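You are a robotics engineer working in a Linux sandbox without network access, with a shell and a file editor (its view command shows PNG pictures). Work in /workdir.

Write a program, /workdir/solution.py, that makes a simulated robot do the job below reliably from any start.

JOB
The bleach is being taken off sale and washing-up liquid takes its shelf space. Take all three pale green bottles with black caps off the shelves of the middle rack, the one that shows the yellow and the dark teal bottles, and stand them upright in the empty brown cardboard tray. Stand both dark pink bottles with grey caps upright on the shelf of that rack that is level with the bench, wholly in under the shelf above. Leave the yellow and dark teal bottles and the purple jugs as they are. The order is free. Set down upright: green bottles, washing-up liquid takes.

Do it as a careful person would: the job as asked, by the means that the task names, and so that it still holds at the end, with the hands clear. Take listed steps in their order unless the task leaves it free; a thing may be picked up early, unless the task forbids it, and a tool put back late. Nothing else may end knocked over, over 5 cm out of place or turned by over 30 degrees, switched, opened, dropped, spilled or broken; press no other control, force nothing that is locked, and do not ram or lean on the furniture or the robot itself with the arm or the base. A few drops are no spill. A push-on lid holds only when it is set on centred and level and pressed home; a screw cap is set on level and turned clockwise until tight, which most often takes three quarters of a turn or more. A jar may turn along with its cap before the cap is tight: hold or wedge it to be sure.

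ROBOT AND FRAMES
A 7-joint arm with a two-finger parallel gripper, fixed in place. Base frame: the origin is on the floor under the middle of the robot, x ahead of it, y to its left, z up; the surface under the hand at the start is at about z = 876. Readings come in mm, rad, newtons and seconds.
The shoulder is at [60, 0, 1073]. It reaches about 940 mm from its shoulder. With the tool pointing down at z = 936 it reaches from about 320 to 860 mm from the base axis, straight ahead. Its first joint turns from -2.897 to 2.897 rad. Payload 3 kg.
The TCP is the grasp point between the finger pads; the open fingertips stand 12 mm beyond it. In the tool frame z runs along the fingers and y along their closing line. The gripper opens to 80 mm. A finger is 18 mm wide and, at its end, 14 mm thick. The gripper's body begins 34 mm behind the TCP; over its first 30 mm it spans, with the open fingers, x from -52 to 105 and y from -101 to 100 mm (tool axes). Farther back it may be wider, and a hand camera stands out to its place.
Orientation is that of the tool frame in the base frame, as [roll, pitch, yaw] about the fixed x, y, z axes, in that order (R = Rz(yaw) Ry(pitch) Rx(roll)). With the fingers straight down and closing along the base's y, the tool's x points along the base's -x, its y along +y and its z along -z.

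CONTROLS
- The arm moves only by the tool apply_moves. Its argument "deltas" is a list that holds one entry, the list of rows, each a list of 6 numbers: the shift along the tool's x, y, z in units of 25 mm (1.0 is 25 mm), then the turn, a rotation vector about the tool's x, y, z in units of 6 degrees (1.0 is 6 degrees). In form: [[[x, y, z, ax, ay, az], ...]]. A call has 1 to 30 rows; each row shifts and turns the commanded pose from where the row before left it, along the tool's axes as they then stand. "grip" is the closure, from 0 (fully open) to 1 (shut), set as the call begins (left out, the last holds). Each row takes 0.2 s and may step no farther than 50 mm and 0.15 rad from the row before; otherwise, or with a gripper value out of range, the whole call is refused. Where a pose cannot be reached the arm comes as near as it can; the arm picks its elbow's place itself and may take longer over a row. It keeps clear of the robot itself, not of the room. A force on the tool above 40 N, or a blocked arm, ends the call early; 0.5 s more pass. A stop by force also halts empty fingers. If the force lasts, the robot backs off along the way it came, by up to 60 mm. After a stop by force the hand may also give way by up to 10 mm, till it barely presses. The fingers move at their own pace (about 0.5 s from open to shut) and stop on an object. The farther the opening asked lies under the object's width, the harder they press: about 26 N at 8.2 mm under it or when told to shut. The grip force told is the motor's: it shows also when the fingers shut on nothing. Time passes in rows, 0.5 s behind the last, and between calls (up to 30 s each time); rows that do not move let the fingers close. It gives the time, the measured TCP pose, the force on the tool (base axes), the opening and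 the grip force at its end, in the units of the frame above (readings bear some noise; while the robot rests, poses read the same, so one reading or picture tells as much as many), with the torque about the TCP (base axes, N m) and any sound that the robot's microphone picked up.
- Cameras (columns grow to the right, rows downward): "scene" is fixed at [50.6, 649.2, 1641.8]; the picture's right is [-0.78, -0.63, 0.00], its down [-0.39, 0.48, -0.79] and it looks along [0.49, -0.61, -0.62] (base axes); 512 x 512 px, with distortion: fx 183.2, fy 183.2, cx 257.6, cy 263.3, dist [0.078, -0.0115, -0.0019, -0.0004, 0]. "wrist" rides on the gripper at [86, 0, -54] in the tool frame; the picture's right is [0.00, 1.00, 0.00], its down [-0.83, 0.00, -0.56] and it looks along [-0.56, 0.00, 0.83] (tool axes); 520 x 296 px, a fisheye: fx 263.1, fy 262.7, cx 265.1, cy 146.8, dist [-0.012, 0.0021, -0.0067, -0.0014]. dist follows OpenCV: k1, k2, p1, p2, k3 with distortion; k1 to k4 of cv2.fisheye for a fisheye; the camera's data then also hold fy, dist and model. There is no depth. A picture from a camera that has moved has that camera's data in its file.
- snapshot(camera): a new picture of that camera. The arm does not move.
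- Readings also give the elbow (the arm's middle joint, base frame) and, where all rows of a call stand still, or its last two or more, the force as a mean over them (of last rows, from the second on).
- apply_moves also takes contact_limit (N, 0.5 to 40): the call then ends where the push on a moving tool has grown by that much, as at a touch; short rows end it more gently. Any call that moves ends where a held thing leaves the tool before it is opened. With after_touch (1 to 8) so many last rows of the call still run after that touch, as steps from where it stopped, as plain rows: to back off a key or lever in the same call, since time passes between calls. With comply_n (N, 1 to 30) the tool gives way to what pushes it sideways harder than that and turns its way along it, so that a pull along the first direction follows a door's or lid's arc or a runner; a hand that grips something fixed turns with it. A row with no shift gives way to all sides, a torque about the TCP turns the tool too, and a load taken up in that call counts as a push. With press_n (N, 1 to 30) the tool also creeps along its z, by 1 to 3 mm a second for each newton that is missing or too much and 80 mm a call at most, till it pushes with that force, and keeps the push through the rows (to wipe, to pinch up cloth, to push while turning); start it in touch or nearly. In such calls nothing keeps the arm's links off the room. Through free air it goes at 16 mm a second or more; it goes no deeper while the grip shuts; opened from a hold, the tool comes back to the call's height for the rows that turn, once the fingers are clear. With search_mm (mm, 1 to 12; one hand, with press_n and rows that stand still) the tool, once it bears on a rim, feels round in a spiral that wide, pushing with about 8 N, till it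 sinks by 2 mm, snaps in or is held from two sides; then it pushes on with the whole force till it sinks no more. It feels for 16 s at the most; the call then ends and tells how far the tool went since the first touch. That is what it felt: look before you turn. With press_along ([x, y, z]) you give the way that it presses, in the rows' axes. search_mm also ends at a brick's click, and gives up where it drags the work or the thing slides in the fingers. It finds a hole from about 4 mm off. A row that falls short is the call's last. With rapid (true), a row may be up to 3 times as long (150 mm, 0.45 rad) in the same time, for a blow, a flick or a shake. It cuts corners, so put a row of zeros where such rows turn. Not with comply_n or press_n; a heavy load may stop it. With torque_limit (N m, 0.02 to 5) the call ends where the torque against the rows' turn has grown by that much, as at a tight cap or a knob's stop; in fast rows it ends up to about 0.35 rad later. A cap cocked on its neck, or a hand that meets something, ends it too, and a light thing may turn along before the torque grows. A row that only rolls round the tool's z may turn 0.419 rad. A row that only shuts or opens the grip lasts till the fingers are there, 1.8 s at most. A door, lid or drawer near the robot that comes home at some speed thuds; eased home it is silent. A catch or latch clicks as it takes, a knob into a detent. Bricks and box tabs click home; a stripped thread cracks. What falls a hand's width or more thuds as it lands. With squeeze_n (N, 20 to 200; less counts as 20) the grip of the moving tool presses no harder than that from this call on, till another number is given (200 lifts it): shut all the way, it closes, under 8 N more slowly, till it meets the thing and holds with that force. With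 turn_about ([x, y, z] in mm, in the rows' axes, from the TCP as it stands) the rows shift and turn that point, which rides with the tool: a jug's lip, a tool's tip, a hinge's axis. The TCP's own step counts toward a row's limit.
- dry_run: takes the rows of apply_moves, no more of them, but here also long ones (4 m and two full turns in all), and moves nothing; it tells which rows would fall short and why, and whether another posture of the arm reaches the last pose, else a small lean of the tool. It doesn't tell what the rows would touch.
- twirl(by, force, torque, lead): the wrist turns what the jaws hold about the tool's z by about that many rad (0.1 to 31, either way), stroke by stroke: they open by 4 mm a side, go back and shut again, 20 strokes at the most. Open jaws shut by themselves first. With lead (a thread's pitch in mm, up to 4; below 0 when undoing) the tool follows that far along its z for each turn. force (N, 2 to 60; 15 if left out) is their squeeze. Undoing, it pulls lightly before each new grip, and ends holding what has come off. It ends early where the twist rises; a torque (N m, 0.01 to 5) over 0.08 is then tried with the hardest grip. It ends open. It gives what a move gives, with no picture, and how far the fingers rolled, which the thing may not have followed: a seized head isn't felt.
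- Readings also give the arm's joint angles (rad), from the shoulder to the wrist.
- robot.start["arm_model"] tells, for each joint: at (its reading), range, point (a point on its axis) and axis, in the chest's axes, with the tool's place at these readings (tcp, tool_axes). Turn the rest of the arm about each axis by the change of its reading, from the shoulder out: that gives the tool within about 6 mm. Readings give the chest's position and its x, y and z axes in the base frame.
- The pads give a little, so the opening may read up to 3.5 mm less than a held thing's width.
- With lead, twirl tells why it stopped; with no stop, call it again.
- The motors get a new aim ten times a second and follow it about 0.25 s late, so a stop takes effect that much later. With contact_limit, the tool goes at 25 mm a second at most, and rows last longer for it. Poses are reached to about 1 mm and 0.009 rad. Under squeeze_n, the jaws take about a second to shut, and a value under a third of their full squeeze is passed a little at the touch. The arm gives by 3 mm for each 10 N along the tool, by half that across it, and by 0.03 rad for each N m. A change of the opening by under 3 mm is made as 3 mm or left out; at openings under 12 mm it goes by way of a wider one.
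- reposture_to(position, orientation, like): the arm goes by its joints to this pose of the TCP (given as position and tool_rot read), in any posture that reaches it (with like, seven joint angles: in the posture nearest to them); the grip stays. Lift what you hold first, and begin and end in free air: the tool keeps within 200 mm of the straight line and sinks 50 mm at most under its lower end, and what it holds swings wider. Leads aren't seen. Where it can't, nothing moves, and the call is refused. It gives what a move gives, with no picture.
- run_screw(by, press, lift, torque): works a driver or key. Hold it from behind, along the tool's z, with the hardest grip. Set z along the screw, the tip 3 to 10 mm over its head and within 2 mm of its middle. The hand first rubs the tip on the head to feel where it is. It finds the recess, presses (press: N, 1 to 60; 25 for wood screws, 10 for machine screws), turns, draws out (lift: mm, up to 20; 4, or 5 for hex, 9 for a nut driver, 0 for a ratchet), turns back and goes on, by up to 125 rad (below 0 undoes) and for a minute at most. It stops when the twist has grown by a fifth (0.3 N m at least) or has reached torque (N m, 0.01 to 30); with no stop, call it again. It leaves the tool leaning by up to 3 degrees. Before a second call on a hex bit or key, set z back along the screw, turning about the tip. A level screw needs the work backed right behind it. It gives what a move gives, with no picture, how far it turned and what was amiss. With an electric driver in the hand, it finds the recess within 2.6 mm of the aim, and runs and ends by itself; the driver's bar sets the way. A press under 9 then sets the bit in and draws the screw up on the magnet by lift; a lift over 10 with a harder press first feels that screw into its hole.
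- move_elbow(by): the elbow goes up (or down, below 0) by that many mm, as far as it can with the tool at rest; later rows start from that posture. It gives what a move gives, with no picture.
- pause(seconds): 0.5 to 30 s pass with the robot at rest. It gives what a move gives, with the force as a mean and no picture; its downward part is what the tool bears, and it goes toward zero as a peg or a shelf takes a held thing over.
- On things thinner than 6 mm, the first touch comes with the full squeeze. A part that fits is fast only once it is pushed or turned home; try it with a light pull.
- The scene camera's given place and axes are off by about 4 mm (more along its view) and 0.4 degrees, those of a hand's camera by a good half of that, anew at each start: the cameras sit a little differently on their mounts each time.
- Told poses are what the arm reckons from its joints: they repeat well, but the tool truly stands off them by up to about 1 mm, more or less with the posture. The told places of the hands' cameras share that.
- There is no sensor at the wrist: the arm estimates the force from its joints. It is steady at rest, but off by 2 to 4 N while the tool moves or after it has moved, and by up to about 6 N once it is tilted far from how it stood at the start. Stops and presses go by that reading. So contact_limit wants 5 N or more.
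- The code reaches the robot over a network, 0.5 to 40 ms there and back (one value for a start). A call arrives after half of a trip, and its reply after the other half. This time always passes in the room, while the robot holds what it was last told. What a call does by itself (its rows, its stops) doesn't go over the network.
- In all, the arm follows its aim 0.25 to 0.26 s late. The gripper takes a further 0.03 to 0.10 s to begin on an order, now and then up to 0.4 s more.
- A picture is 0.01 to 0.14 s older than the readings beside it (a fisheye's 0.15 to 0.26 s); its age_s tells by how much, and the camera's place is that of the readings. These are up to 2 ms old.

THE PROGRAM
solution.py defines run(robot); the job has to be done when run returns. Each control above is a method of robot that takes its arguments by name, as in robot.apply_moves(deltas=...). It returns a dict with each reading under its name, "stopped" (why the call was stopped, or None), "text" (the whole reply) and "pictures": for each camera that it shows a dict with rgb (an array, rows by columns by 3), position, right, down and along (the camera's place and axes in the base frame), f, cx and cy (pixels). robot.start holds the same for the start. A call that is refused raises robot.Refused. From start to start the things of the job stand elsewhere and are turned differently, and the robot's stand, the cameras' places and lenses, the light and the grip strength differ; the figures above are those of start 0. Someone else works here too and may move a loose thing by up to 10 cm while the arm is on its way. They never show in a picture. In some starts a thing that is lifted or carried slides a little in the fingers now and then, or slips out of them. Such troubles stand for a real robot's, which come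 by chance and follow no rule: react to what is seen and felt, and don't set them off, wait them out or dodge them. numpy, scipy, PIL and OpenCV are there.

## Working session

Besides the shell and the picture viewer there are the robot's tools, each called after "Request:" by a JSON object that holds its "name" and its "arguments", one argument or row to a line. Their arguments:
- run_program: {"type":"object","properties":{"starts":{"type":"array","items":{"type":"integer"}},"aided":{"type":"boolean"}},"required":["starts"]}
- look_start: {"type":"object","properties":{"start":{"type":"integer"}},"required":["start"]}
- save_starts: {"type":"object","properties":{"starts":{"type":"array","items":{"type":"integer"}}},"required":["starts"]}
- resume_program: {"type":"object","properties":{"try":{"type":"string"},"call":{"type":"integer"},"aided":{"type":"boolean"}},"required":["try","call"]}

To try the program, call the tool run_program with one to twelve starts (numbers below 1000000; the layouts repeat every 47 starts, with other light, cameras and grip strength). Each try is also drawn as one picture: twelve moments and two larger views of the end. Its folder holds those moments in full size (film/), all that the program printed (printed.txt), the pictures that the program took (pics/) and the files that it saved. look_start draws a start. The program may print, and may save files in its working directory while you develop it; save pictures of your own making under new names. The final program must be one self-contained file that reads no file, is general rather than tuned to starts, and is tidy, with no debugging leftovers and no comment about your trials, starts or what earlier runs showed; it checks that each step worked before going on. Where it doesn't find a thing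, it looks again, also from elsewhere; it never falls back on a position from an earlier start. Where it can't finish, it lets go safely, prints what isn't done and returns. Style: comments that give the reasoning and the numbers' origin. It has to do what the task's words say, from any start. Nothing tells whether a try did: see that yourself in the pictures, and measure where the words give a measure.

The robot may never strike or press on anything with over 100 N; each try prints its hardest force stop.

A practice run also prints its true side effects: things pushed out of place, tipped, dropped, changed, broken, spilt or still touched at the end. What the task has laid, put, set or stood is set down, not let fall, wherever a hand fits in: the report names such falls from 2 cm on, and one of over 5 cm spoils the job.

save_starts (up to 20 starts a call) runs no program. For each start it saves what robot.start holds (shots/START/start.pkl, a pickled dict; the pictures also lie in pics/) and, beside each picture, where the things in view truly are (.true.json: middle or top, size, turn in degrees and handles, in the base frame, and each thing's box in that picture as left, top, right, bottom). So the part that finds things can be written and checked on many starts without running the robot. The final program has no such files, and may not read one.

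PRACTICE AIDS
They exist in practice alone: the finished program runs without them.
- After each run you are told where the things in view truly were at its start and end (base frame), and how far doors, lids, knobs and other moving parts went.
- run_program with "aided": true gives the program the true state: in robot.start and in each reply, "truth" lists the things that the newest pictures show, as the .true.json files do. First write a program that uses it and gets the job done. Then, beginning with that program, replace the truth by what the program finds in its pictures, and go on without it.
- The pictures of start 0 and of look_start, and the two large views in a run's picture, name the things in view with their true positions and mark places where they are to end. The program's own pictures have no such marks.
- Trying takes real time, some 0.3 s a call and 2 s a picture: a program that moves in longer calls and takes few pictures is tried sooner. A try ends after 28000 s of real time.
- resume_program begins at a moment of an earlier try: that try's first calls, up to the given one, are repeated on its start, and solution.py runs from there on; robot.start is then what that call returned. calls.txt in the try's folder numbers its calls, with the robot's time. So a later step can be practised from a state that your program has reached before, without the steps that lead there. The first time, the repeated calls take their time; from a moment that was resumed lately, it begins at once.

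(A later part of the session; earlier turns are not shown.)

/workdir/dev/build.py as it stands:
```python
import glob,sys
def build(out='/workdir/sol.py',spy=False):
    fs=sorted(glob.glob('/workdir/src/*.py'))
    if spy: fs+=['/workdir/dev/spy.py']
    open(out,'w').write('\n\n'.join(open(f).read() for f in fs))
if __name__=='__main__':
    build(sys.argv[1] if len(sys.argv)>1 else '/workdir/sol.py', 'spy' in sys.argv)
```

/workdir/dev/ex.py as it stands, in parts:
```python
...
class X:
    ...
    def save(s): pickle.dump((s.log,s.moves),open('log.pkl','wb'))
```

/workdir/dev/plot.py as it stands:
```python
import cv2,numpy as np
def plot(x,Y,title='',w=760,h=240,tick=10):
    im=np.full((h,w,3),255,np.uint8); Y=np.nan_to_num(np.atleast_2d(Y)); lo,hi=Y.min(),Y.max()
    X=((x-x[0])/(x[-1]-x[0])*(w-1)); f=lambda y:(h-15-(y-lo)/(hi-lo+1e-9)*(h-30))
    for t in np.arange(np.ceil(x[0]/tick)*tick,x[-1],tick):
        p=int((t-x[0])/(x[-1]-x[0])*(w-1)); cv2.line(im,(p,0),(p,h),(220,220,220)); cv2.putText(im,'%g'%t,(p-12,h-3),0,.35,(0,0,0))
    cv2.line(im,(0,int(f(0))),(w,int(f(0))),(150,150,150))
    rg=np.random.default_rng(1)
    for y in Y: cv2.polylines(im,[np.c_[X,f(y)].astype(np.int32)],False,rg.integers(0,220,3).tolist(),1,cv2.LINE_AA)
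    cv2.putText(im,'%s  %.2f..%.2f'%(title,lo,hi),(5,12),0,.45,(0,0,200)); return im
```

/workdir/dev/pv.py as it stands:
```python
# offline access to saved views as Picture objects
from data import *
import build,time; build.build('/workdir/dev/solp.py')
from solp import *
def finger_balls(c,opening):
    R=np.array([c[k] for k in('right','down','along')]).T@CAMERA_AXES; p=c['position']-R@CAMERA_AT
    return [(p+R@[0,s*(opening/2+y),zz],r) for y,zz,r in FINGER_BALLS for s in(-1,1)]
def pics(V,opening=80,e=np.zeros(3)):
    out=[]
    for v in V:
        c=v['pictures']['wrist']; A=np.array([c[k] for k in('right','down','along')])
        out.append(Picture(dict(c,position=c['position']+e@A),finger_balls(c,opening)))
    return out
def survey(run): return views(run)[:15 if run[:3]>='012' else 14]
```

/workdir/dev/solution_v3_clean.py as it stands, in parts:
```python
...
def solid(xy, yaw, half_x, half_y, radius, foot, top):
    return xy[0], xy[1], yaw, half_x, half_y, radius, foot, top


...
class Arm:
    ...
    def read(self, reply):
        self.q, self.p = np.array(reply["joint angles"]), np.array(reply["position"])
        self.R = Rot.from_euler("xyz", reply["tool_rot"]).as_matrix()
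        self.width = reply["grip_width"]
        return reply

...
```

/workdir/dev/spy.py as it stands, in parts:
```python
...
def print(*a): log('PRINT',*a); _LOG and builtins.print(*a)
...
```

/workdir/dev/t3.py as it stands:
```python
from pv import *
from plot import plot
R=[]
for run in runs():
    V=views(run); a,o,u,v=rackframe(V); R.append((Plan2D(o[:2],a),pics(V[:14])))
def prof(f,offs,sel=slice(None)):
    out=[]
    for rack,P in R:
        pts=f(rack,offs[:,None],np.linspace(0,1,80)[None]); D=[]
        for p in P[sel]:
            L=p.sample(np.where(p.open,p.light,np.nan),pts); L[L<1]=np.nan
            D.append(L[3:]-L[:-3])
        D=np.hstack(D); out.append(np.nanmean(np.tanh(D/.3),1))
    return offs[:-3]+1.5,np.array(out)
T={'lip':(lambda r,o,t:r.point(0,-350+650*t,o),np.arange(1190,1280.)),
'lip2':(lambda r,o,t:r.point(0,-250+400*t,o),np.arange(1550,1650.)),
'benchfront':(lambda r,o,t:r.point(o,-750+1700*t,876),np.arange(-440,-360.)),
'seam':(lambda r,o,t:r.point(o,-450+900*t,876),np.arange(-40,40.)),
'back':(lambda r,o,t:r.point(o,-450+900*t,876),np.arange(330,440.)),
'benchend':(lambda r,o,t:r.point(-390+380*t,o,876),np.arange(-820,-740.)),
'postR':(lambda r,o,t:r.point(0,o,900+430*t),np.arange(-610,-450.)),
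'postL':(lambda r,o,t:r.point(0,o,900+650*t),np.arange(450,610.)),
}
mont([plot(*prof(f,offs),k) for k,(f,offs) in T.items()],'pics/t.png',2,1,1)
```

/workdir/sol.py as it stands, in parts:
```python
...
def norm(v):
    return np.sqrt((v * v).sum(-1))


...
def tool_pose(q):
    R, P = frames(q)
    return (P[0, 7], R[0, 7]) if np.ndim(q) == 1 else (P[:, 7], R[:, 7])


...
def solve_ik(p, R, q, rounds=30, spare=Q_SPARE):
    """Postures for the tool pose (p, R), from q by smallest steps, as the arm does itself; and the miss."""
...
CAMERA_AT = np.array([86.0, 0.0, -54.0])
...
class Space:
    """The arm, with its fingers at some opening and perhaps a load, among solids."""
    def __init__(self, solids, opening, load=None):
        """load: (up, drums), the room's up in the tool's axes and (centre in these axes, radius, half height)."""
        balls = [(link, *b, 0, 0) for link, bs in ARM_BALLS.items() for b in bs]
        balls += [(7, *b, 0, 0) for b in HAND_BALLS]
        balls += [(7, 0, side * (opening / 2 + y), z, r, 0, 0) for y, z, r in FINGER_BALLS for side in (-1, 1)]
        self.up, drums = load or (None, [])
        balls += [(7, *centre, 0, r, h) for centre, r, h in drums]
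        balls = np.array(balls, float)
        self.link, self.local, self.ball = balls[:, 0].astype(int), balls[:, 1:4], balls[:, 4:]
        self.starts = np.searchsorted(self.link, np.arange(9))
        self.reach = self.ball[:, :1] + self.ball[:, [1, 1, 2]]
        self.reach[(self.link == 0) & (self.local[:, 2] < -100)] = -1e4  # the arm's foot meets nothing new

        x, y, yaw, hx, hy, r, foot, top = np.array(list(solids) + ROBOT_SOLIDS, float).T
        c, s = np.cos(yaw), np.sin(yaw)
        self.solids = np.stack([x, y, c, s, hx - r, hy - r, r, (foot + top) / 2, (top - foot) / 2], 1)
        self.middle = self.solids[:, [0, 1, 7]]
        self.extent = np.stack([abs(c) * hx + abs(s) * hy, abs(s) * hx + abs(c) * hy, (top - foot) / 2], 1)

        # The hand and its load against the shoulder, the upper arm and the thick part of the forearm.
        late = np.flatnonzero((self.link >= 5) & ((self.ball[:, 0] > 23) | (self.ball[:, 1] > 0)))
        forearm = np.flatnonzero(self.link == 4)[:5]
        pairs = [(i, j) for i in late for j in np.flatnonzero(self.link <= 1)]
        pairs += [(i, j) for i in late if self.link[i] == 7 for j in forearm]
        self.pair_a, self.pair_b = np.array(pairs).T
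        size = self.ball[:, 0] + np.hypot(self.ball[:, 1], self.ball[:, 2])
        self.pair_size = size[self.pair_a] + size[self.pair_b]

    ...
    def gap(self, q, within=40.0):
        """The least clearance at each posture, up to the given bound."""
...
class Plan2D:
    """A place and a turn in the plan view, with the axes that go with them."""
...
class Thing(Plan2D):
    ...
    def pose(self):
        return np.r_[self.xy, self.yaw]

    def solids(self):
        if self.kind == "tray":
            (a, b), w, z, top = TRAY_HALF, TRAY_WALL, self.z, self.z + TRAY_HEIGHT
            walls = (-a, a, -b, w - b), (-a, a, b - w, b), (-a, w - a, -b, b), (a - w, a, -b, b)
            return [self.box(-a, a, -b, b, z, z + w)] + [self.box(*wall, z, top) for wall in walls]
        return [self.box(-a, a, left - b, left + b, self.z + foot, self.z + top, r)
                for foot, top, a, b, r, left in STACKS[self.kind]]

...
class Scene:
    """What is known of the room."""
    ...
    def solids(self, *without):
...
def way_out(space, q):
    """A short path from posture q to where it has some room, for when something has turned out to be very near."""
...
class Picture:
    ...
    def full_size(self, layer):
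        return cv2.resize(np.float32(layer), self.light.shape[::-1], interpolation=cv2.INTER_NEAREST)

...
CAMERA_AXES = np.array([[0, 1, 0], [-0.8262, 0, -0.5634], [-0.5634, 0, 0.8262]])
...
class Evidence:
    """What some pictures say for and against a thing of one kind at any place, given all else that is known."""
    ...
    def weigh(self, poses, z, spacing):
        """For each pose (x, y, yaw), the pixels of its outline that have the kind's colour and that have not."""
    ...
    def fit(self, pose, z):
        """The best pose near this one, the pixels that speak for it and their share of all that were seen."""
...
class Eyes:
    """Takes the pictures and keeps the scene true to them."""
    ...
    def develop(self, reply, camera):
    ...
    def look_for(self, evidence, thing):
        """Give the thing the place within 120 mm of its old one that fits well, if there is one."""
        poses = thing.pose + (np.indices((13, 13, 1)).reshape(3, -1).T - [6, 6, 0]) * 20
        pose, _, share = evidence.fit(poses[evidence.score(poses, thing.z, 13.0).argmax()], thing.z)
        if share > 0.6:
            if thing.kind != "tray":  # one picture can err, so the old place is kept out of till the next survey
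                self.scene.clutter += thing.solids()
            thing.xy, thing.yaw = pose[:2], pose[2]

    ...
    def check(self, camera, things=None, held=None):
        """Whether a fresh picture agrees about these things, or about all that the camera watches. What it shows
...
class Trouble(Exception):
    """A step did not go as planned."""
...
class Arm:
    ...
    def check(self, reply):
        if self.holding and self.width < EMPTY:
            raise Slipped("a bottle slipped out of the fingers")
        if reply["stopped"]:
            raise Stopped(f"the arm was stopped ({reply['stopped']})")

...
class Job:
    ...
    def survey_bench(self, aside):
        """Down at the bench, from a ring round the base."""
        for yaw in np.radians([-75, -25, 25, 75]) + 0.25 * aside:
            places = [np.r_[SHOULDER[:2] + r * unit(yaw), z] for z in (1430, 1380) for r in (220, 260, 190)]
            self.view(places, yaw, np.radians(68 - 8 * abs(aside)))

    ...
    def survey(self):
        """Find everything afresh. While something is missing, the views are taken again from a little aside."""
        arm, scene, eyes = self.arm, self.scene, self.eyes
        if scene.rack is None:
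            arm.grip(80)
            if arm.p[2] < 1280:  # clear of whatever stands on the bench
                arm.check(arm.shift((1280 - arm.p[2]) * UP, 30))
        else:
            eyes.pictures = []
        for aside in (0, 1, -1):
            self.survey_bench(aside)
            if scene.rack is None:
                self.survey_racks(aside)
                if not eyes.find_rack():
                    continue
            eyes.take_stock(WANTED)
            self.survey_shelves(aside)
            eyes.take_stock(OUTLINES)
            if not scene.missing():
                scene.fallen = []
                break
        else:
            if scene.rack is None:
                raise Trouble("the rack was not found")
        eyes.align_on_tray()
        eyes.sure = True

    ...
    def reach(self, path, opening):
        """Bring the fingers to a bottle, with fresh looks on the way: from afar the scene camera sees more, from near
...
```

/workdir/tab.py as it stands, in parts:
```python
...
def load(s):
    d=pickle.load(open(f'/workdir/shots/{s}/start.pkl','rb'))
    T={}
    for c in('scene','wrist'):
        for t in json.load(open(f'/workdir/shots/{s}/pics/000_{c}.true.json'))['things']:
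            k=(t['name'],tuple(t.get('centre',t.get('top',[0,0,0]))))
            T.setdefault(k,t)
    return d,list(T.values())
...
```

View /workdir/runs/040_start347177/pics/167_wrist.png

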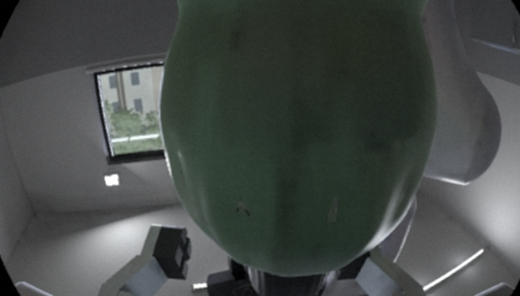

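```bash
cd /workdir && export OMP_NUM_THREADS=1 && sed -n 1,179p src/d2_things.py; ls runs/042_start347177/*.pkl | wc -l
```

```text
# ------------------------------------------------------------------ finding things
# The coloured part of each kind, foot to neck: height, half depth, half width, shift to the left, and how much
# a wrong colour counts there (little on a pale label). Then how square the section is (2 is round).
OUTLINES = {
    "green": ([(0, 30, 30, 0, 1), (8, 35, 35, 0, 1), (18, 35, 35, 0, 1), (22, 35, 35, 0, -1), (76, 35, 35, 0, -1),
               (80, 35, 35, 0, 1), (90, 35, 35, 0, 1), (100, 33, 33, 0, 1), (110, 30, 30, 0, 1),
               (122, 32.5, 32.5, 0, 1), (140, 34, 34, 0, 1), (155, 32, 32, 0, 1), (165, 28.5, 28.5, 0, 1),
               (175, 23.5, 23.5, 0, 1), (185, 16, 16, 0, 1)], 2),
    "pink": ([(0, 31, 31, 0, 1), (6, 34, 34, 0, 1), (22, 34, 34, 0, 1), (26, 34, 34, 0, 0.1), (108, 34, 34, 0, 0.1),
              (122, 34, 34, 0, 1), (140, 31, 31, 0, 1), (160, 24, 24, 0, 1), (180, 17, 17, 0, 1),
              (190, 14.5, 14.5, 0, 0.5), (197, 14.5, 14.5, 0, 0.5)], 2),
    "purple": ([(0, 26, 55, 0, 1), (8, 29, 58.5, 0, 1), (22, 29, 58.5, 0, 1), (28, 29, 58.5, 0, 0.2),
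                (162, 29, 58.5, 0, 0.2), (170, 29, 58.5, 0, 1), (185, 29, 58.5, 0, 1), (200, 28, 54, 0, 1),
                (212, 25, 44, 2, 1), (222, 17, 22, 5, 1)], 3.5),
    "yellow": ([(0, 21, 35, 0, 1), (8, 23, 37.5, 0, 1), (195, 23, 37.5, 0, 1), (208, 18, 20, 0, 1)], 3.5),
    "teal": ([(0, 23, 44, 0, 1), (10, 25, 47, 0, 0.4), (115, 25, 47, 0, 0.4), (135, 24, 37, 9, 0.4),
              (164, 18, 19, 21, 0.4)], 3.5),
    "tray": ([(0, 150, 100, 0, 1), (60, 150, 100, 0, 1), (60, 1, 1, 0, 1)], 100),
}


@functools.lru_cache(None)
def skin(kind, spacing):
    """A kind's surface in patches of about this size: their middles, their outward areas and their weights."""
    rows, power = np.array(OUTLINES[kind][0], float), OUTLINES[kind][1]
    along = np.r_[0, np.cumsum(norm(np.diff(rows[:, [0, 2]], axis=0)))]
    at = np.linspace(0, along[-1], int(along[-1] / spacing) + 2)
    if kind == "tray":  # its rim is a sharp edge
        at = np.union1d(at, along)
    z, a, b, left, weight = (np.interp(at, along, column)[:, None] for column in rows.T)
    c, s = unit(np.linspace(0, 2 * np.pi, 8 * int(0.4 * (a + b).max() / spacing + 1) + 1))
    out = (np.abs(c) ** power + np.abs(s) ** power) ** (-1 / power)
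    mesh = np.stack([a * c * out, b * s * out + left, z + 0 * c], -1)
    # A point anywhere in each patch, as their middles would leave the outline loose by half a patch.
    up, on = np.random.default_rng(0).random((2, len(at) - 1, len(c) - 1, 1))
    rings = up * mesh[1:, 1:] + (1 - up) * mesh[:-1, 1:], up * mesh[1:, :-1] + (1 - up) * mesh[:-1, :-1]
    middles = on * rings[0] + (1 - on) * rings[1]
    areas = np.cross(mesh[1:, 1:] - mesh[:-1, :-1], mesh[1:, :-1] - mesh[:-1, 1:]) / 2
    return middles.reshape(-1, 3), areas.reshape(-1, 3), ((weight[1:] + weight[:-1]) / 2 + 0 * c[1:]).ravel()


class Evidence:
    """What some pictures say for and against a thing of one kind at any place, given all else that is known."""

    def __init__(self, scene, pictures, kind, *without):
        self.kind, self.layers, self.facing = kind, [], scene.rack.yaw
        others = [thing for thing in scene.things if thing not in without]
        for picture in pictures:
            # Pixels that belong to a thing of the same kind say nothing for one more; hidden ones say nothing at all.
            taken = picture.depth([s for thing in others if thing.kind == kind for s in thing.solids()]) < FAR
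            depth = picture.depth(scene.screens() + [s for thing in others for s in thing.solids()]) * picture.open
            share = np.float32(picture.shares[kind])
            layer = np.dstack([share * picture.full_size(~taken), 1 - share, picture.full_size(depth)])
            self.layers.append((picture, layer))

    def weigh(self, poses, z, spacing):
        """For each pose (x, y, yaw), the pixels of its outline that have the kind's colour and that have not."""
        middles, areas, weights = skin(self.kind, spacing)
        turns = Rot.from_euler("z", poses[:, 2:]).as_matrix().transpose(0, 2, 1)
        points = np.float32(middles @ turns + np.c_[poses[:, :2], np.full(len(poses), z)][:, None])
        areas, pro, con = np.float32(areas @ turns), 0, 0
        for picture, layer in self.layers:
            back = np.float32(picture.position) - points
            distance = np.sqrt(np.einsum("nmk,nmk->nm", back, back))
            seen = picture.sample(layer, points)
            size = (np.maximum(np.einsum("nmk,nmk->nm", back, areas), 0) * picture.lens["f"] ** 2 / distance ** 3
                    * (seen[..., 2] > distance - 10))
            pro = pro + (size * seen[..., 0]) @ (weights >= 0)
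            con = con + (size * seen[..., 1]) @ np.maximum(weights, 0) + (size * seen[..., 0]) @ np.maximum(-weights, 0)
        return pro, con

    def score(self, poses, z, spacing):
        batches = np.array_split(poses, len(poses) * len(skin(self.kind, spacing)[0]) // 100000 + 1)
        return np.concatenate([np.subtract(*self.weigh(batch, z, spacing)) for batch in batches])

    def fit(self, pose, z):
        """The best pose near this one, the pixels that speak for it and their share of all that were seen."""
        fine = 8.0 if self.kind == "tray" else 5.0
        if self.kind in GRIP_HEIGHT:
            place = climb(lambda xy: self.score(np.c_[xy, 0 * xy[:, 0]], z, fine), pose[:2], [8, 8], 5)[0]
            pose = np.r_[place, 0]
        else:
            # The turn of other goods hardly shows in their outlines; they are stood facing the front, give or take.
            liking = 0 if self.kind == "tray" else 0.4 * self.weigh(pose[None], z, 8.0)[0]
            pose = climb(lambda poses: self.score(poses, z, 8.0) - liking * (poses[:, 2] - self.facing) ** 2, pose,
                         [8, 8, 0.08], 4)[0]
        (pro,), (con,) = self.weigh(pose[None], z, fine)
        return pose, pro, pro / (pro + con + 1)


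def search_things(scene, pictures, kind, spots, z, most):
    """Add up to so many things of this kind that stand at height z near some of the spots (a grid of x, y).
    Returns how many were added."""
    yaws = np.radians(np.arange(0, 180, 15)) if kind == "tray" else [scene.rack.yaw]
    poses = np.concatenate([np.dstack([spots, np.full(spots.shape[:2], yaw)])[:, :, None] for yaw in yaws], 2)
    evidence = Evidence(scene, pictures, kind)
    rough = evidence.score(poses.reshape(-1, 3), z, 45.0 if kind == "tray" else 26.0).reshape(poses.shape[:3])
    added = 0
    for peak in peaks(rough, 5)[:12]:
        if added >= most or rough[peak] <= 0:
            break
        if evidence.score(poses[peak][None], z, 13.0)[0] > 0:
            pose, pixels, share = evidence.fit(poses[peak], z)
            rivals = [other for other in scene.things if other.z == z and "tray" not in (kind, other.kind)]
            if share > 0.6 and pixels > 300 and all(norm(other.xy - pose[:2]) > 45 for other in rivals):
                scene.things.append(Thing(kind, pose[:2], z, pose[2]))
                evidence, added = Evidence(scene, pictures, kind), added + 1
    return added


def find_things(scene, pictures, kinds):
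    """Things in front are found first; with them known, those that they half hide stand out in the next round."""
    def grid(u0, u1, v0, v1, step):
        return scene.rack.to_base(np.stack(np.meshgrid(np.arange(u0, u1, step), np.arange(v0, v1, step)), -1))

    shelf = grid(25, RACK_DEPTH - 25, 25 - POST_INSIDE, POST_INSIDE - 25, 15)
    level = grid(BENCH_FRONT, RACK_DEPTH - 25, BENCH_END, 900, 15)
    places = [("tray", grid(BENCH_FRONT + 60, -60, -680, 800, 35), BENCH), ("pink", level, BENCH)]
    places += [(kind, shelf, z) for kind in ("teal", "yellow", "purple") for z in (BENCH, UPPER)]
    places += [("green", level, BENCH), ("green", shelf, UPPER)]
    scene.things = []
    for turn in range(3):
        added = 0
        if turn == 1 and scene.tray:  # with bottles in it, the tray fits as well crosswise until they are known
            scene.things.remove(scene.tray)
        for kind, spots, z in places:
            most = WANTED.get(kind, 20) - len(scene.of_kind(kind))
            added += kind in kinds and most > 0 and search_things(scene, pictures, kind, spots, z, most)
        if not added:
            break
        for thing in scene.things:
            pose = Evidence(scene, pictures, thing.kind, thing).fit(thing.pose, thing.z)[0]
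            thing.xy, thing.yaw = pose[:2], pose[2]


def find_cards(scene, pictures):
    """The price cards, by the yellow rim that hangs below a deck's lip. They stay where they are, so the pictures of
    all surveys vote. To be safe, a stretch of lip counts as a card until more pictures speak against one than for."""
    cards, v = [], np.arange(-POST_INSIDE, POST_INSIDE, 4)
    for deck in DECKS[:2]:
        points = scene.rack.point(-1, v[:, None], deck - np.arange(CARD_DROP - 25, CARD_DROP + 4, 2))
        votes = scene.card_votes.setdefault(deck, np.zeros(len(v)))
        for picture in pictures:
            seen = picture.sample(picture.full_size(picture.open), points).min(1) > 0.5
            yellow = picture.sample(np.float32(picture.shares["yellow"]), points).max(1) > 0.5
            votes += seen * np.where(yellow, 1, -1)
        runs = ndimage.find_objects(ndimage.label(ndimage.binary_closing(votes >= 0, np.ones(7)))[0])
        cards += [(v[run][0] - 3, v[run][-1] + 3, deck) for run in runs if len(v[run]) > 12]
    return cards


def find_clutter(scene, pictures):
    """Boxes round whatever else lies on the bench: the space through which no picture shows the bare, dark top."""
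    rack, known = scene.rack, scene.screens() + [s for thing in scene.things for s in thing.solids()]
    u, v, z = np.mgrid[BENCH_FRONT + 20:-5:10, -600:601:10, BENCH + 14:BENCH + 320:10]
    points = rack.point(u, v, z).reshape(-1, z.shape[2], 3)
    free = busy = False
    for picture in pictures:
        top = picture.sample(picture.light, points[:, :1])
        if (top > 1).sum() > 200:
            bare = np.float32(picture.shares["grey"]) * (picture.light < np.median(top[top > 1]) + 0.3)
            depth = picture.full_size(picture.depth(known) * picture.open)
            seen = picture.sample(np.dstack([cv2.erode(bare, np.ones((5, 5))), bare, depth]), points)
            free = free | (seen[..., 0] > 0.5) & (seen[..., 2] > norm(points - picture.position))
            busy = busy | (seen[..., 1] < 0.5) & (seen[..., 2] > FAR - 1)
    height = 10 * np.cumprod(busy & ~free, 1).sum(1).reshape(u.shape[:2])
    patches = ndimage.label(ndimage.binary_opening(height > 0, np.ones((4, 4))))[0]
    clutter = []
    for n, part in enumerate(ndimage.find_objects(patches)):
        own = height[patches == n + 1]  # seen from above, a low thing's middle looks higher than it is
        top = 320 if np.median(own) > 80 else max(np.median(own), 40)
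        sides = u[part].min() - 5, u[part].max() + 5, v[part].min() - 5, v[part].max() + 5
        clutter.append(rack.box(*sides, BENCH, BENCH + top))
    # Clear things do not show this way, so the back of the bench beside the rack is kept out of as far as can be.
    for side in (-1, 1):
        places = [rack.to_own(thing.xy) for thing in scene.of_kind("pink")]
        edge = max([610] + [side * v + 55 for u, v in places if u > -230])
        clutter.append(rack.box(-170, 0, side * edge, side * 1200, BENCH, BENCH + 300))
    return clutter
97
```

```bash
cd /workdir && export OMP_NUM_THREADS=1 && cat > /tmp/t2.py <<'EOF'
import sys,pickle,json,glob; sys.path.insert(0,'/workdir')
from sol import *
from PIL import Image
np.set_printoptions(suppress=True,linewidth=200,precision=3)
D=None
for f in sorted(glob.glob('runs/042_start347177/v*.pkl')):
    d=pickle.load(open(f,'rb'))
    if d['tag']=='put' and 245<d['t']<255: D=d; print(f,d['t'])
print(D['things'],D['mount'],D['colours'])
J=json.load(open('runs/040_start347177/pics/167_wrist.json')); J['rgb']=np.array(Image.open('runs/040_start347177/pics/167_wrist.png').convert('RGB'))
A=np.array([J['right'],J['down'],J['along']]); R=A.T@CAMERA_AXES; R=Rot.from_matrix(R).as_matrix(); p=np.array(J['position'])-R@CAMERA_AT
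print(p,R)
q,miss=solve_ik(p,R,np.array([1.168, -0.11, -0.654, 2.26, 0.4, 2.262, -2.812]),spare=0); q=q[0]; print(q,miss)
class A_: pass
arm=A_(); arm.q=q; arm.width=62; arm.holding=None; arm.p=p
sc=Scene(np.array([50,649,1641.])); sc.rack=Plan2D(*D['rack']); sc.cards=D['cards']
sc.things=[Thing(k,xy,z,yaw) for k,xy,z,yaw in D['things']]
th=min(sc.things,key=lambda t:norm(t.xy-p[:2])+1e3*(t.kind!='green')); th.xy=p[:2].copy()
e=Eyes.__new__(Eyes); e.arm=arm; e.scene=sc; e.mounts={'wrist':D['mount']}; e.colours={'wrist':D['colours']}; e.doubts=[]; e.sure=True
pic=e.develop({'pictures':{'wrist':J}},'wrist'); e.snap=lambda c:pic
ev=Evidence(sc,[pic],'green',th)
print('weigh',ev.weigh(th.pose[None],th.z,8.0),'fit',ev.fit(th.pose,th.z))
print(e.check('wrist',[th]),th.xy,sc.clutter)
Image.fromarray(np.uint8(255*np.dstack([pic.shares['green'],pic.full_size(pic.open)*.3,pic.shares['grey']]).astype(float))).save('/tmp/a.png')
sp=Space(sc.solids(),62); print(sp.gap(q))
for i in range(5):
    w=way_out(sp,q); q=w[-1]; print(len(w),tool_pose(q)[0],sp.gap(q))
print(sp.gap(np.array([1.168, -0.11, -0.654, 2.26, 0.4, 2.262, -2.812])))
EOF
python3 /tmp/t2.py
```

```text
runs/042_start347177/v044.pkl 252.4
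[('pink', array([432.294, 686.139]), 876.0, np.float64(0.0)), ('pink', array([ 288.64, -427.41]), 876.0, np.float64(0.0)), ('teal', array([646.857, 396.393]), 876.0, np.float64(0.036707616217729895)), ('teal', array([616.006, 451.541]), 1250.0, np.float64(0.0967076162177299)), ('teal', array([628.45 , 577.491]), 1250.0, np.float64(0.0767076162177299)), ('yellow', array([621.549, 601.491]), 876.0, np.float64(-0.06329238378227012)), ('yellow', array([838.906, 409.801]), 876.0, np.float64(-0.22329238378227015)), ('yellow', array([846.499, 590.8  ]), 876.0, np.float64(-0.0732923837822701)), ('yellow', array([627.611, 316.493]), 1250.0, np.float64(-0.04329238378227011)), ('purple', array([641.722,  46.445]), 876.0, np.float64(-0.0332923837822701)), ('purple', array([ 620.129, -132.505]), 1250.0, np.float64(-0.12329238378227012)), ('purple', array([ 829.128, -137.147]), 1250.0, np.float64(0.10670761621772991)), ('purple', array([841.77 ,  68.803]), 1250.0, np.float64(-0.04329238378227011)), ('green', array([385.9, 325.7]), 876.0, np.float64(0.0)), ('green', array([ 816.575, -152.64 ]), 876.0, np.float64(0.0)), ('green', array([215.1, 193.9]), 876.0, np.float64(0.0)), ('tray', array([299.448, 259.553]), 876.0, np.float64(1.1071975511965977)), ('teal', array([843.511, 297.801]), 1250.0, np.float64(-0.0932923837822701)), ('teal', array([867.054, 472.751]), 1250.0, np.float64(-0.1132923837822701)), ('teal', array([816.647, 627.8  ]), 1250.0, np.float64(0.1267076162177299))] [[ 1.8   -4.7   -2.75 ]
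 [ 0.001  0.006  0.004]] (array([-0.078, -0.008], dtype=float32), np.float32(3.9870694))
[ 214.055  192.021 1079.824] [[ 0.17   0.245 -0.955]
 [ 0.042 -0.97  -0.241]
 [-0.985  0.    -0.175]]
[ 1.191 -0.075 -0.628  2.363  0.372  2.178 -2.819] [0.034]
weigh (array([14278.588], dtype=float32), array([31714.856])) fit (array([134.055,  48.021,   0.   ]), np.float32(0.0), np.float64(0.0))
False [214.055 192.021] []
[12.11]
1 [ 214.047  192.021 1079.792] [12.11]
1 [ 214.047  192.021 1079.792] [12.11]
1 [ 214.047  192.021 1079.792] [12.11]
1 [ 214.047  192.021 1079.792] [12.11]
1 [ 214.047  192.021 1079.792] [12.11]
[38.38]
```

```bash
cd /workdir && cat > solution.py <<'EOF'
def run(robot):
    s = robot.start
    print(s["clock"], s["position"], s["tool_rot"], s["joint angles"], s["wrist_force"], s["grip_width"], s["stopped"])
EOF
```

```text
(no output)
```

Request:
{"name": "resume_program", "arguments": {
  "try": "runs/040_start347177",
  "call": 144
}}

```text
start 347177: the program ran to its end; ended at 246 s after 0 calls; force stops 0; side effects: none; picture: runs/043_start347177/film.png
truly, at the start (base frame, mm): bleach bottle middle [818.0, -151.0, 976.0], turned 132.0 degrees; tray top [300.0, 262.0, 880.0], turned 63.0 degrees; bleach bottle middle [798.0, 137.0, 976.0], turned 48.0 degrees; bleach bottle middle [748.0, 124.0, 1350.0], turned 70.0 degrees; washing-up liquid bottle middle [293.0, -430.0, 982.0], turned -13.0 degrees; centre rack third shelf top [759.0, 215.0, 876.0], turned -90.0 degrees; washing-up liquid bottle middle [437.0, 686.0, 982.0], turned 5.0 degrees; price card middle [566.0, 431.0, 1583.0], turned -90.0 degrees; bathroom cleaner cap middle [631.0, 316.0, 1475.0], turned -88.0 degrees; bathroom cleaner bottle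 middle [631.0, 316.0, 1363.0], turned -88.0 degrees
truly, at the end (base frame, mm): tray top [300.0, 262.0, 880.0], turned 62.0 degrees; bleach bottle middle [384.0, 330.0, 980.0], turned -5.0 degrees; bleach bottle middle [219.0, 183.0, 980.0], turned -118.0 degrees; washing-up liquid bottle middle [293.0, -430.0, 982.0], turned -13.0 degrees; centre rack third shelf top [759.0, 215.0, 876.0], turned -90.0 degrees; washing-up liquid bottle middle [437.0, 686.0, 982.0], turned 5.0 degrees; bleach cap middle [219.0, 183.0, 1076.0], turned -118.0 degrees; bleach cap middle [384.0, 330.0, 1076.0], turned -5.0 degrees; bleach tray middle [300.0, 262.0, 906.0], turned 62.0 degrees
truly, parts that move: spray bottle trigger turns from 0 (shut) to 20 (open) degrees: -0 at the start, -0 to -0 on the way, -0 at the end
245.8 [234.6, 195.4, 1109.3] [-2.918, 1.361, 0.436] [1.18, -0.096, -0.651, 2.285, 0.387, 2.232, -2.815] [-0.7, 5.8, 4.1] 61.8 None
```

Request:
{"name": "resume_program", "arguments": {
  "try": "runs/040_start347177",
  "call": 169
}}

```text
start 347177: the program ran to its end; ended at 276 s after 0 calls; force stops 0; side effects: none; picture: runs/044_start347177/film.png
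truly, at the start (base frame, mm): bleach bottle middle [818.0, -151.0, 976.0], turned 132.0 degrees; tray top [300.0, 262.0, 880.0], turned 63.0 degrees; bleach bottle middle [798.0, 137.0, 976.0], turned 48.0 degrees; bleach bottle middle [748.0, 124.0, 1350.0], turned 70.0 degrees; washing-up liquid bottle middle [293.0, -430.0, 982.0], turned -13.0 degrees; centre rack third shelf top [759.0, 215.0, 876.0], turned -90.0 degrees; washing-up liquid bottle middle [437.0, 686.0, 982.0], turned 5.0 degrees; price card middle [566.0, 431.0, 1583.0], turned -90.0 degrees; bathroom cleaner cap middle [631.0, 316.0, 1475.0], turned -88.0 degrees; bathroom cleaner bottle middle [631.0, 316.0, 1363.0], turned -88.0 degrees
truly, at the end (base frame, mm): tray top [300.0, 262.0, 880.0], turned 62.0 degrees; bleach bottle middle [384.0, 330.0, 980.0], turned -5.0 degrees; bleach bottle middle [219.0, 183.0, 980.0], turned -118.0 degrees; washing-up liquid bottle middle [293.0, -430.0, 982.0], turned -13.0 degrees; centre rack third shelf top [759.0, 215.0, 876.0], turned -90.0 degrees; washing-up liquid bottle middle [437.0, 686.0, 982.0], turned 5.0 degrees; bleach cap middle [219.0, 183.0, 1076.0], turned -118.0 degrees; bleach cap middle [384.0, 330.0, 1076.0], turned -5.0 degrees; bleach tray middle [300.0, 262.0, 906.0], turned 62.0 degrees
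275.6 [239.8, 194.8, 1129.0] [-2.824, 1.363, 0.52] [1.166, -0.112, -0.651, 2.251, 0.401, 2.279, -2.803] [-2.1, 7.6, 4.4] 61.8 None
```

View /tmp/a.png

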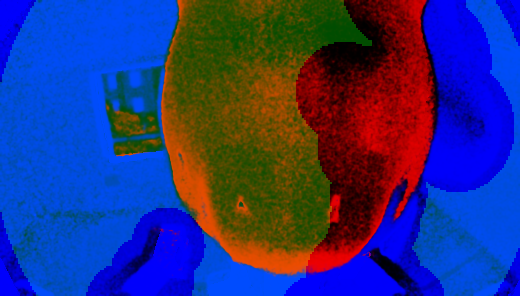

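```bash
cd /workdir && export OMP_NUM_THREADS=1 && cp dev/solution_v3_clean.py solution.py && python3 - <<'EOF'
s=open('/tmp/t2.py').read()
s=s[:s.index("e=Eyes.__new__")]+'''
rng=np.random.default_rng(0); q0=q
for trial in range(24):
    th.xy=p[:2].copy(); sc.clutter=[]; sc.fallen=[]
    cast=D['colours'][0]+rng.normal(0,.006,2); mount=D['mount']+rng.normal(0,1,(2,3))*[[.3],[.001]]
    e=Eyes.__new__(Eyes); e.arm=arm; e.scene=sc; e.mounts={'wrist':mount}; e.colours={'wrist':(cast,D['colours'][1])}; e.doubts=[]; e.sure=True
    pic=e.develop({'pictures':{'wrist':J}},'wrist'); e.snap=lambda c:pic
    ok=e.check('wrist',[th])
    if not ok: sc.fallen.append(solid(arm.p, 0, 250, 250, 250, th.z, th.z + 70))
    sp=Space(sc.solids(),62); q=q0; out=[]
    ev=Evidence(sc,[pic],'green',th)
    for i in range(4):
        w=way_out(sp,q); q=w[-1]; out.append((len(w),tool_pose(q)[0].round().tolist(),round(float(sp.gap(q)[0]),1)))
    print(ok,th.xy.round(),np.ravel(ev.weigh(th.pose[None],th.z,5.0)).round(),out[0],out[1],out[-1])
'''
open('/tmp/t3.py','w').write(s)
EOF
python3 /tmp/t3.py | tail -24
```

```text
False [266. 176.] [24232.  6352.] (12, [217.0, 190.0, 1091.0], -13.5) (12, [216.0, 185.0, 1091.0], -9.0) (12, [214.0, 174.0, 1089.0], -4.5)
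False [267. 176.] [27775.  7646.] (12, [217.0, 190.0, 1091.0], -13.5) (12, [216.0, 185.0, 1091.0], -8.9) (12, [214.0, 174.0, 1089.0], -4.4)
False [214. 192.] [10551. 31846.] (12, [233.0, 195.0, 1110.0], 0.0) (12, [238.0, 194.0, 1119.0], 0.0) (12, [239.0, 194.0, 1123.0], 0.0)
False [214. 192.] [13330. 29449.] (12, [233.0, 195.0, 1110.0], 0.0) (12, [238.0, 194.0, 1119.0], 0.0) (12, [239.0, 194.0, 1123.0], 0.0)
False [267. 175.] [34122. 11113.] (12, [217.0, 190.0, 1090.0], -13.2) (12, [216.0, 184.0, 1091.0], -8.4) (12, [214.0, 173.0, 1089.0], -4.0)
False [214. 192.] [11327. 31443.] (12, [233.0, 195.0, 1110.0], 0.0) (12, [238.0, 194.0, 1119.0], 0.0) (12, [239.0, 194.0, 1123.0], 0.0)
True [214. 192.] [16457. 26078.] (1, [214.0, 192.0, 1080.0], 12.1) (1, [214.0, 192.0, 1080.0], 12.1) (1, [214.0, 192.0, 1080.0], 12.1)
False [214. 192.] [13597. 29067.] (12, [233.0, 195.0, 1110.0], 0.0) (12, [238.0, 194.0, 1119.0], 0.0) (12, [239.0, 194.0, 1123.0], 0.0)
False [214. 192.] [11354. 31857.] (12, [233.0, 195.0, 1110.0], 0.0) (12, [238.0, 194.0, 1119.0], 0.0) (12, [239.0, 194.0, 1123.0], 0.0)
False [214. 192.] [13749. 31493.] (12, [233.0, 195.0, 1110.0], 0.0) (12, [238.0, 194.0, 1119.0], 0.0) (12, [239.0, 194.0, 1123.0], 0.0)
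False [214. 192.] [11685. 32084.] (12, [233.0, 195.0, 1110.0], 0.0) (12, [238.0, 194.0, 1119.0], 0.0) (12, [239.0, 194.0, 1123.0], 0.0)
False [214. 192.] [12504. 29927.] (12, [233.0, 195.0, 1110.0], 0.0) (12, [238.0, 194.0, 1119.0], 0.0) (12, [239.0, 194.0, 1123.0], 0.0)
False [214. 192.] [11533. 31266.] (12, [233.0, 195.0, 1110.0], 0.0) (12, [238.0, 194.0, 1119.0], 0.0) (12, [239.0, 194.0, 1123.0], 0.0)
False [262. 178.] [7311. 2369.] (12, [215.0, 189.0, 1085.0], -13.2) (12, [214.0, 185.0, 1085.0], -8.6) (12, [214.0, 182.0, 1085.0], -2.9)
False [214. 192.] [11853. 31376.] (12, [233.0, 195.0, 1110.0], 0.0) (12, [238.0, 194.0, 1119.0], 0.0) (12, [239.0, 194.0, 1123.0], 0.0)
True [214. 192.] [14631. 29291.] (1, [214.0, 192.0, 1080.0], 12.1) (1, [214.0, 192.0, 1080.0], 12.1) (1, [214.0, 192.0, 1080.0], 12.1)
False [266. 176.] [29537.  9864.] (12, [217.0, 190.0, 1091.0], -13.5) (12, [216.0, 185.0, 1091.0], -9.0) (12, [214.0, 174.0, 1089.0], -4.5)
False [266. 177.] [30226.  4468.] (12, [217.0, 190.0, 1091.0], -13.9) (12, [216.0, 185.0, 1090.0], -9.5) (12, [214.0, 175.0, 1088.0], -4.6)
False [266. 177.] [25532.  6481.] (12, [217.0, 190.0, 1091.0], -13.7) (12, [216.0, 185.0, 1090.0], -9.2) (12, [214.0, 174.0, 1088.0], -4.5)
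False [214. 192.] [10087. 32974.] (12, [233.0, 195.0, 1110.0], 0.0) (12, [238.0, 194.0, 1119.0], 0.0) (12, [239.0, 194.0, 1123.0], 0.0)
False [214. 192.] [12121. 31077.] (12, [233.0, 195.0, 1110.0], 0.0) (12, [238.0, 194.0, 1119.0], 0.0) (12, [239.0, 194.0, 1123.0], 0.0)
True [214. 192.] [15641. 27785.] (1, [214.0, 192.0, 1080.0], 12.1) (1, [214.0, 192.0, 1080.0], 12.1) (1, [214.0, 192.0, 1080.0], 12.1)
False [214. 192.] [11494. 31295.] (12, [233.0, 195.0, 1110.0], 0.0) (12, [238.0, 194.0, 1119.0], 0.0) (12, [239.0, 194.0, 1123.0], 0.0)
False [267. 176.] [39305.  7727.] (12, [217.0, 190.0, 1091.0], -13.5) (12, [216.0, 185.0, 1091.0], -8.9) (12, [214.0, 174.0, 1089.0], -4.4)
```

```bash
cd /workdir && export OMP_NUM_THREADS=1 && python3 - <<'EOF'
import re
def sub(f,a,b):
    s=open(f).read(); assert s.count(a)==1,(f,a,s.count(a)); open(f,'w').write(s.replace(a,b))
sub('src/b_world.py','''        self.reach[(self.link == 0) & (self.local[:, 2] < -100)] = -1e4  # the arm's foot meets nothing new
''','''        # The arm's foot meets nothing new, and no posture could take it farther from anything.
        self.reach[(self.link == 0) & (self.local[:, 2] < 0)] = -1e4
''')
sub('src/d3_eyes.py','''        """Give the thing the place within 120 mm of its old one that fits well, if there is one."""
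''','''        """Give the thing the place within 120 mm of its old one that fits well, if there is one. It cannot be where
        the arm is, though."""
''')
sub('src/d3_eyes.py','''        if share > 0.6:
            if thing.kind != "tray":''','''        there = Space(Thing(thing.kind, pose[:2], thing.z, pose[2]).solids(), self.arm.width)
        if share > 0.6 and there.gap(self.arm.q)[0] > -10:
            if thing.kind != "tray":''')
sub('src/f_job.py','''            self.survey_bench(aside)
            if scene.rack is None:
''','''            self.survey_bench(aside)
            if not eyes.pictures:
                raise Trouble("the arm found no way to a view of the bench")
            if scene.rack is None:
''')
EOF
python3 dev/build.py sol.py && sed -i 's/^    print(ok,th.xy.round.*/    print(ok,th.xy.round(),out[0],out[-1], [find_path(sp,q,postures_at(sp,np.array([260,0,1400.]),tool_axes(0.,1.5))[0][:2],wanted=14) is not None])/' /tmp/t3.py && python3 /tmp/t3.py | tail -24
```

```text
False [214. 192.] (1, [214.0, 192.0, 1080.0], 12.1) (1, [214.0, 192.0, 1080.0], 12.1) [True]
False [214. 192.] (1, [214.0, 192.0, 1080.0], 12.1) (1, [214.0, 192.0, 1080.0], 12.1) [True]
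False [214. 192.] (1, [214.0, 192.0, 1080.0], 12.1) (1, [214.0, 192.0, 1080.0], 12.1) [True]
False [214. 192.] (1, [214.0, 192.0, 1080.0], 12.1) (1, [214.0, 192.0, 1080.0], 12.1) [True]
False [214. 192.] (1, [214.0, 192.0, 1080.0], 12.1) (1, [214.0, 192.0, 1080.0], 12.1) [True]
False [214. 192.] (1, [214.0, 192.0, 1080.0], 12.1) (1, [214.0, 192.0, 1080.0], 12.1) [True]
True [214. 192.] (1, [214.0, 192.0, 1080.0], 12.1) (1, [214.0, 192.0, 1080.0], 12.1) [True]
False [214. 192.] (1, [214.0, 192.0, 1080.0], 12.1) (1, [214.0, 192.0, 1080.0], 12.1) [True]
False [214. 192.] (1, [214.0, 192.0, 1080.0], 12.1) (1, [214.0, 192.0, 1080.0], 12.1) [True]
False [214. 192.] (1, [214.0, 192.0, 1080.0], 12.1) (1, [214.0, 192.0, 1080.0], 12.1) [True]
False [214. 192.] (1, [214.0, 192.0, 1080.0], 12.1) (1, [214.0, 192.0, 1080.0], 12.1) [True]
False [214. 192.] (1, [214.0, 192.0, 1080.0], 12.1) (1, [214.0, 192.0, 1080.0], 12.1) [True]
False [214. 192.] (1, [214.0, 192.0, 1080.0], 12.1) (1, [214.0, 192.0, 1080.0], 12.1) [True]
False [214. 192.] (1, [214.0, 192.0, 1080.0], 12.1) (1, [214.0, 192.0, 1080.0], 12.1) [True]
False [214. 192.] (1, [214.0, 192.0, 1080.0], 12.1) (1, [214.0, 192.0, 1080.0], 12.1) [True]
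True [214. 192.] (1, [214.0, 192.0, 1080.0], 12.1) (1, [214.0, 192.0, 1080.0], 12.1) [True]
False [214. 192.] (1, [214.0, 192.0, 1080.0], 12.1) (1, [214.0, 192.0, 1080.0], 12.1) [True]
False [214. 192.] (1, [214.0, 192.0, 1080.0], 12.1) (1, [214.0, 192.0, 1080.0], 12.1) [True]
False [214. 192.] (1, [214.0, 192.0, 1080.0], 12.1) (1, [214.0, 192.0, 1080.0], 12.1) [True]
False [214. 192.] (1, [214.0, 192.0, 1080.0], 12.1) (1, [214.0, 192.0, 1080.0], 12.1) [True]
False [214. 192.] (1, [214.0, 192.0, 1080.0], 12.1) (1, [214.0, 192.0, 1080.0], 12.1) [True]
True [214. 192.] (1, [214.0, 192.0, 1080.0], 12.1) (1, [214.0, 192.0, 1080.0], 12.1) [True]
False [214. 192.] (1, [214.0, 192.0, 1080.0], 12.1) (1, [214.0, 192.0, 1080.0], 12.1) [True]
False [214. 192.] (1, [214.0, 192.0, 1080.0], 12.1) (1, [214.0, 192.0, 1080.0], 12.1) [True]
```

```bash
cd /workdir && cp -r src src_bak10 && python3 dev/build.py solution.py && cp solution.py dev/solution_v4.py && cat dev/off.py; ls dev; cat runs/040_start902088/printed.txt
```

```text
# a Job on a saved or true scene, for planning only
from truthworld import *
import pickle,time
np.set_printoptions(suppress=True,precision=1,linewidth=200)
class A:
    holding=None
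    def follow(s,space,path,**k): s.q=path[-1]
def job_of(sc,q):
    j=Job.__new__(Job); j.scene=sc; j.missed=np.zeros((0,7)); j.arm=A(); j.arm.q=np.array(q); return j
def saved(run):
    xy,yaw,cards,clutter,things,q=pickle.load(open(f'/tmp/scene_{run}.pkl','rb'))
    sc=Scene(np.array([0,2000,2000.])); sc.rack=Plan2D(xy,yaw); sc.cards=cards; sc.clutter=clutter; sc.things=[Thing(*t) for t in things]
    return job_of(sc,q)
def true(s):
    d,rack,goods,green,pink,tray,cards,clutter=truth(s)
    sc=Scene(np.array(d['pictures']['scene']['position'])); sc.rack=rack; sc.things=goods+green+pink+[Thing('tray',tray.xy,876.,tray.yaw)]; sc.cards=cards; sc.clutter=clutter
    return job_of(sc,d['joint angles'])
def play(j,most=12):
    sc=j.scene; out=[]; q0=j.arm.q
    for _ in range(most):
        t0=time.process_time(); m=j.choose()
        if not m: break
        if m.func.__name__=='push':
            th,approach,st,way=m.args; p,R=tool_pose(st); d=way[:2]*STAGES[len(st)-1]
            out.append(f"PUSH {sc.rack.to_own(th.xy).round().astype(int)}>{sc.rack.to_own(th.xy+d).round().astype(int)} yaw{np.degrees(np.arctan2(R[0,1,2],R[0,0,2])-sc.rack.yaw):.0f} n{len(approach)} g{least_gap(Space(sc.solids(th),80),st):.0f} {time.process_time()-t0:.0f}s;")
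            th.xy=th.xy+d; j.arm.q=q0; continue
        th,approach,spot,carry=m.args
        R=tool_pose(carry[0])[1]
        out.append(f"{th.kind[0]}{sc.rack.to_own(th.xy).round().astype(int)}{'U'*int(th.z>1000)}>{sc.rack.to_own(spot).round().astype(int)} p{-np.degrees(np.arcsin(R[2,2])):.0f} n{len(carry)} g{least_gap(j.loaded(th,th.as_load(R)),carry):.0f} {time.process_time()-t0:.0f}s;")
        th.xy,th.z=spot[:2].copy(),876.; th.moves+=1; j.arm.q=moved_tool(carry[-1:],-HOVER*UP)[0][0]
    return out,[(t.kind,sc.rack.to_own(t.xy).round().tolist()) for t in sc.pending()]
if __name__=='__main__':
    for a in sys.argv[1:]:
        out,left=play(true(int(a)) if a.isdigit() else saved(a))
        print(a,*out,'LEFT' if left else '',left or '',flush=True)
__pycache__
again.py
aided_eyes.py
build.py
cam.py
cmp.py
data.py
ev.sh
ex.py
fake.py
kin.py
kin0.py
lg.sh
log5.pkl
moved.py
off.py
plot.py
pv.py
resurvey.py
shake.py
show.py
solp.py
solution_v2.py
solution_v3.py
solution_v3_clean.py
solution_v4.py
spy.py
t1.py
t10.py
t11.py
t12.py
t13.py
t14.py
t15.py
t16.py
t17.py
t18.py
t19.py
t2.py
t20.py
t21.py
t22.py
t23.py
t24.py
t25.py
t26.py
t27.py
t28.py
t29.py
t3.py
t30.py
t31.py
t31b.py
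t32.py
t33.py
t34.py
t35.py
t36.py
t37.py
t38.py
t39.py
t4.py
t40.py
t41.py
t41b.py
t41c.py
t42.py
t43.py
t44.py
t45.py
t46.py
t47.py
t48.py
t49.py
t5.py
t50.py
t51.py
t52.py
t53.py
t54.py
t55.py
t56.py
t57.py
t58.py
t59.py
t6.py
t60.py
t61.py
t62.py
t63.py
t7.py
t8.py
t9.py
t_g2.py
t_grasp.py
t_p2.py
t_path.py
t_roll.py
track.py
truthworld.py
Looking again: something seems to have been moved.
Not done: a green bottle is not in its place.
```

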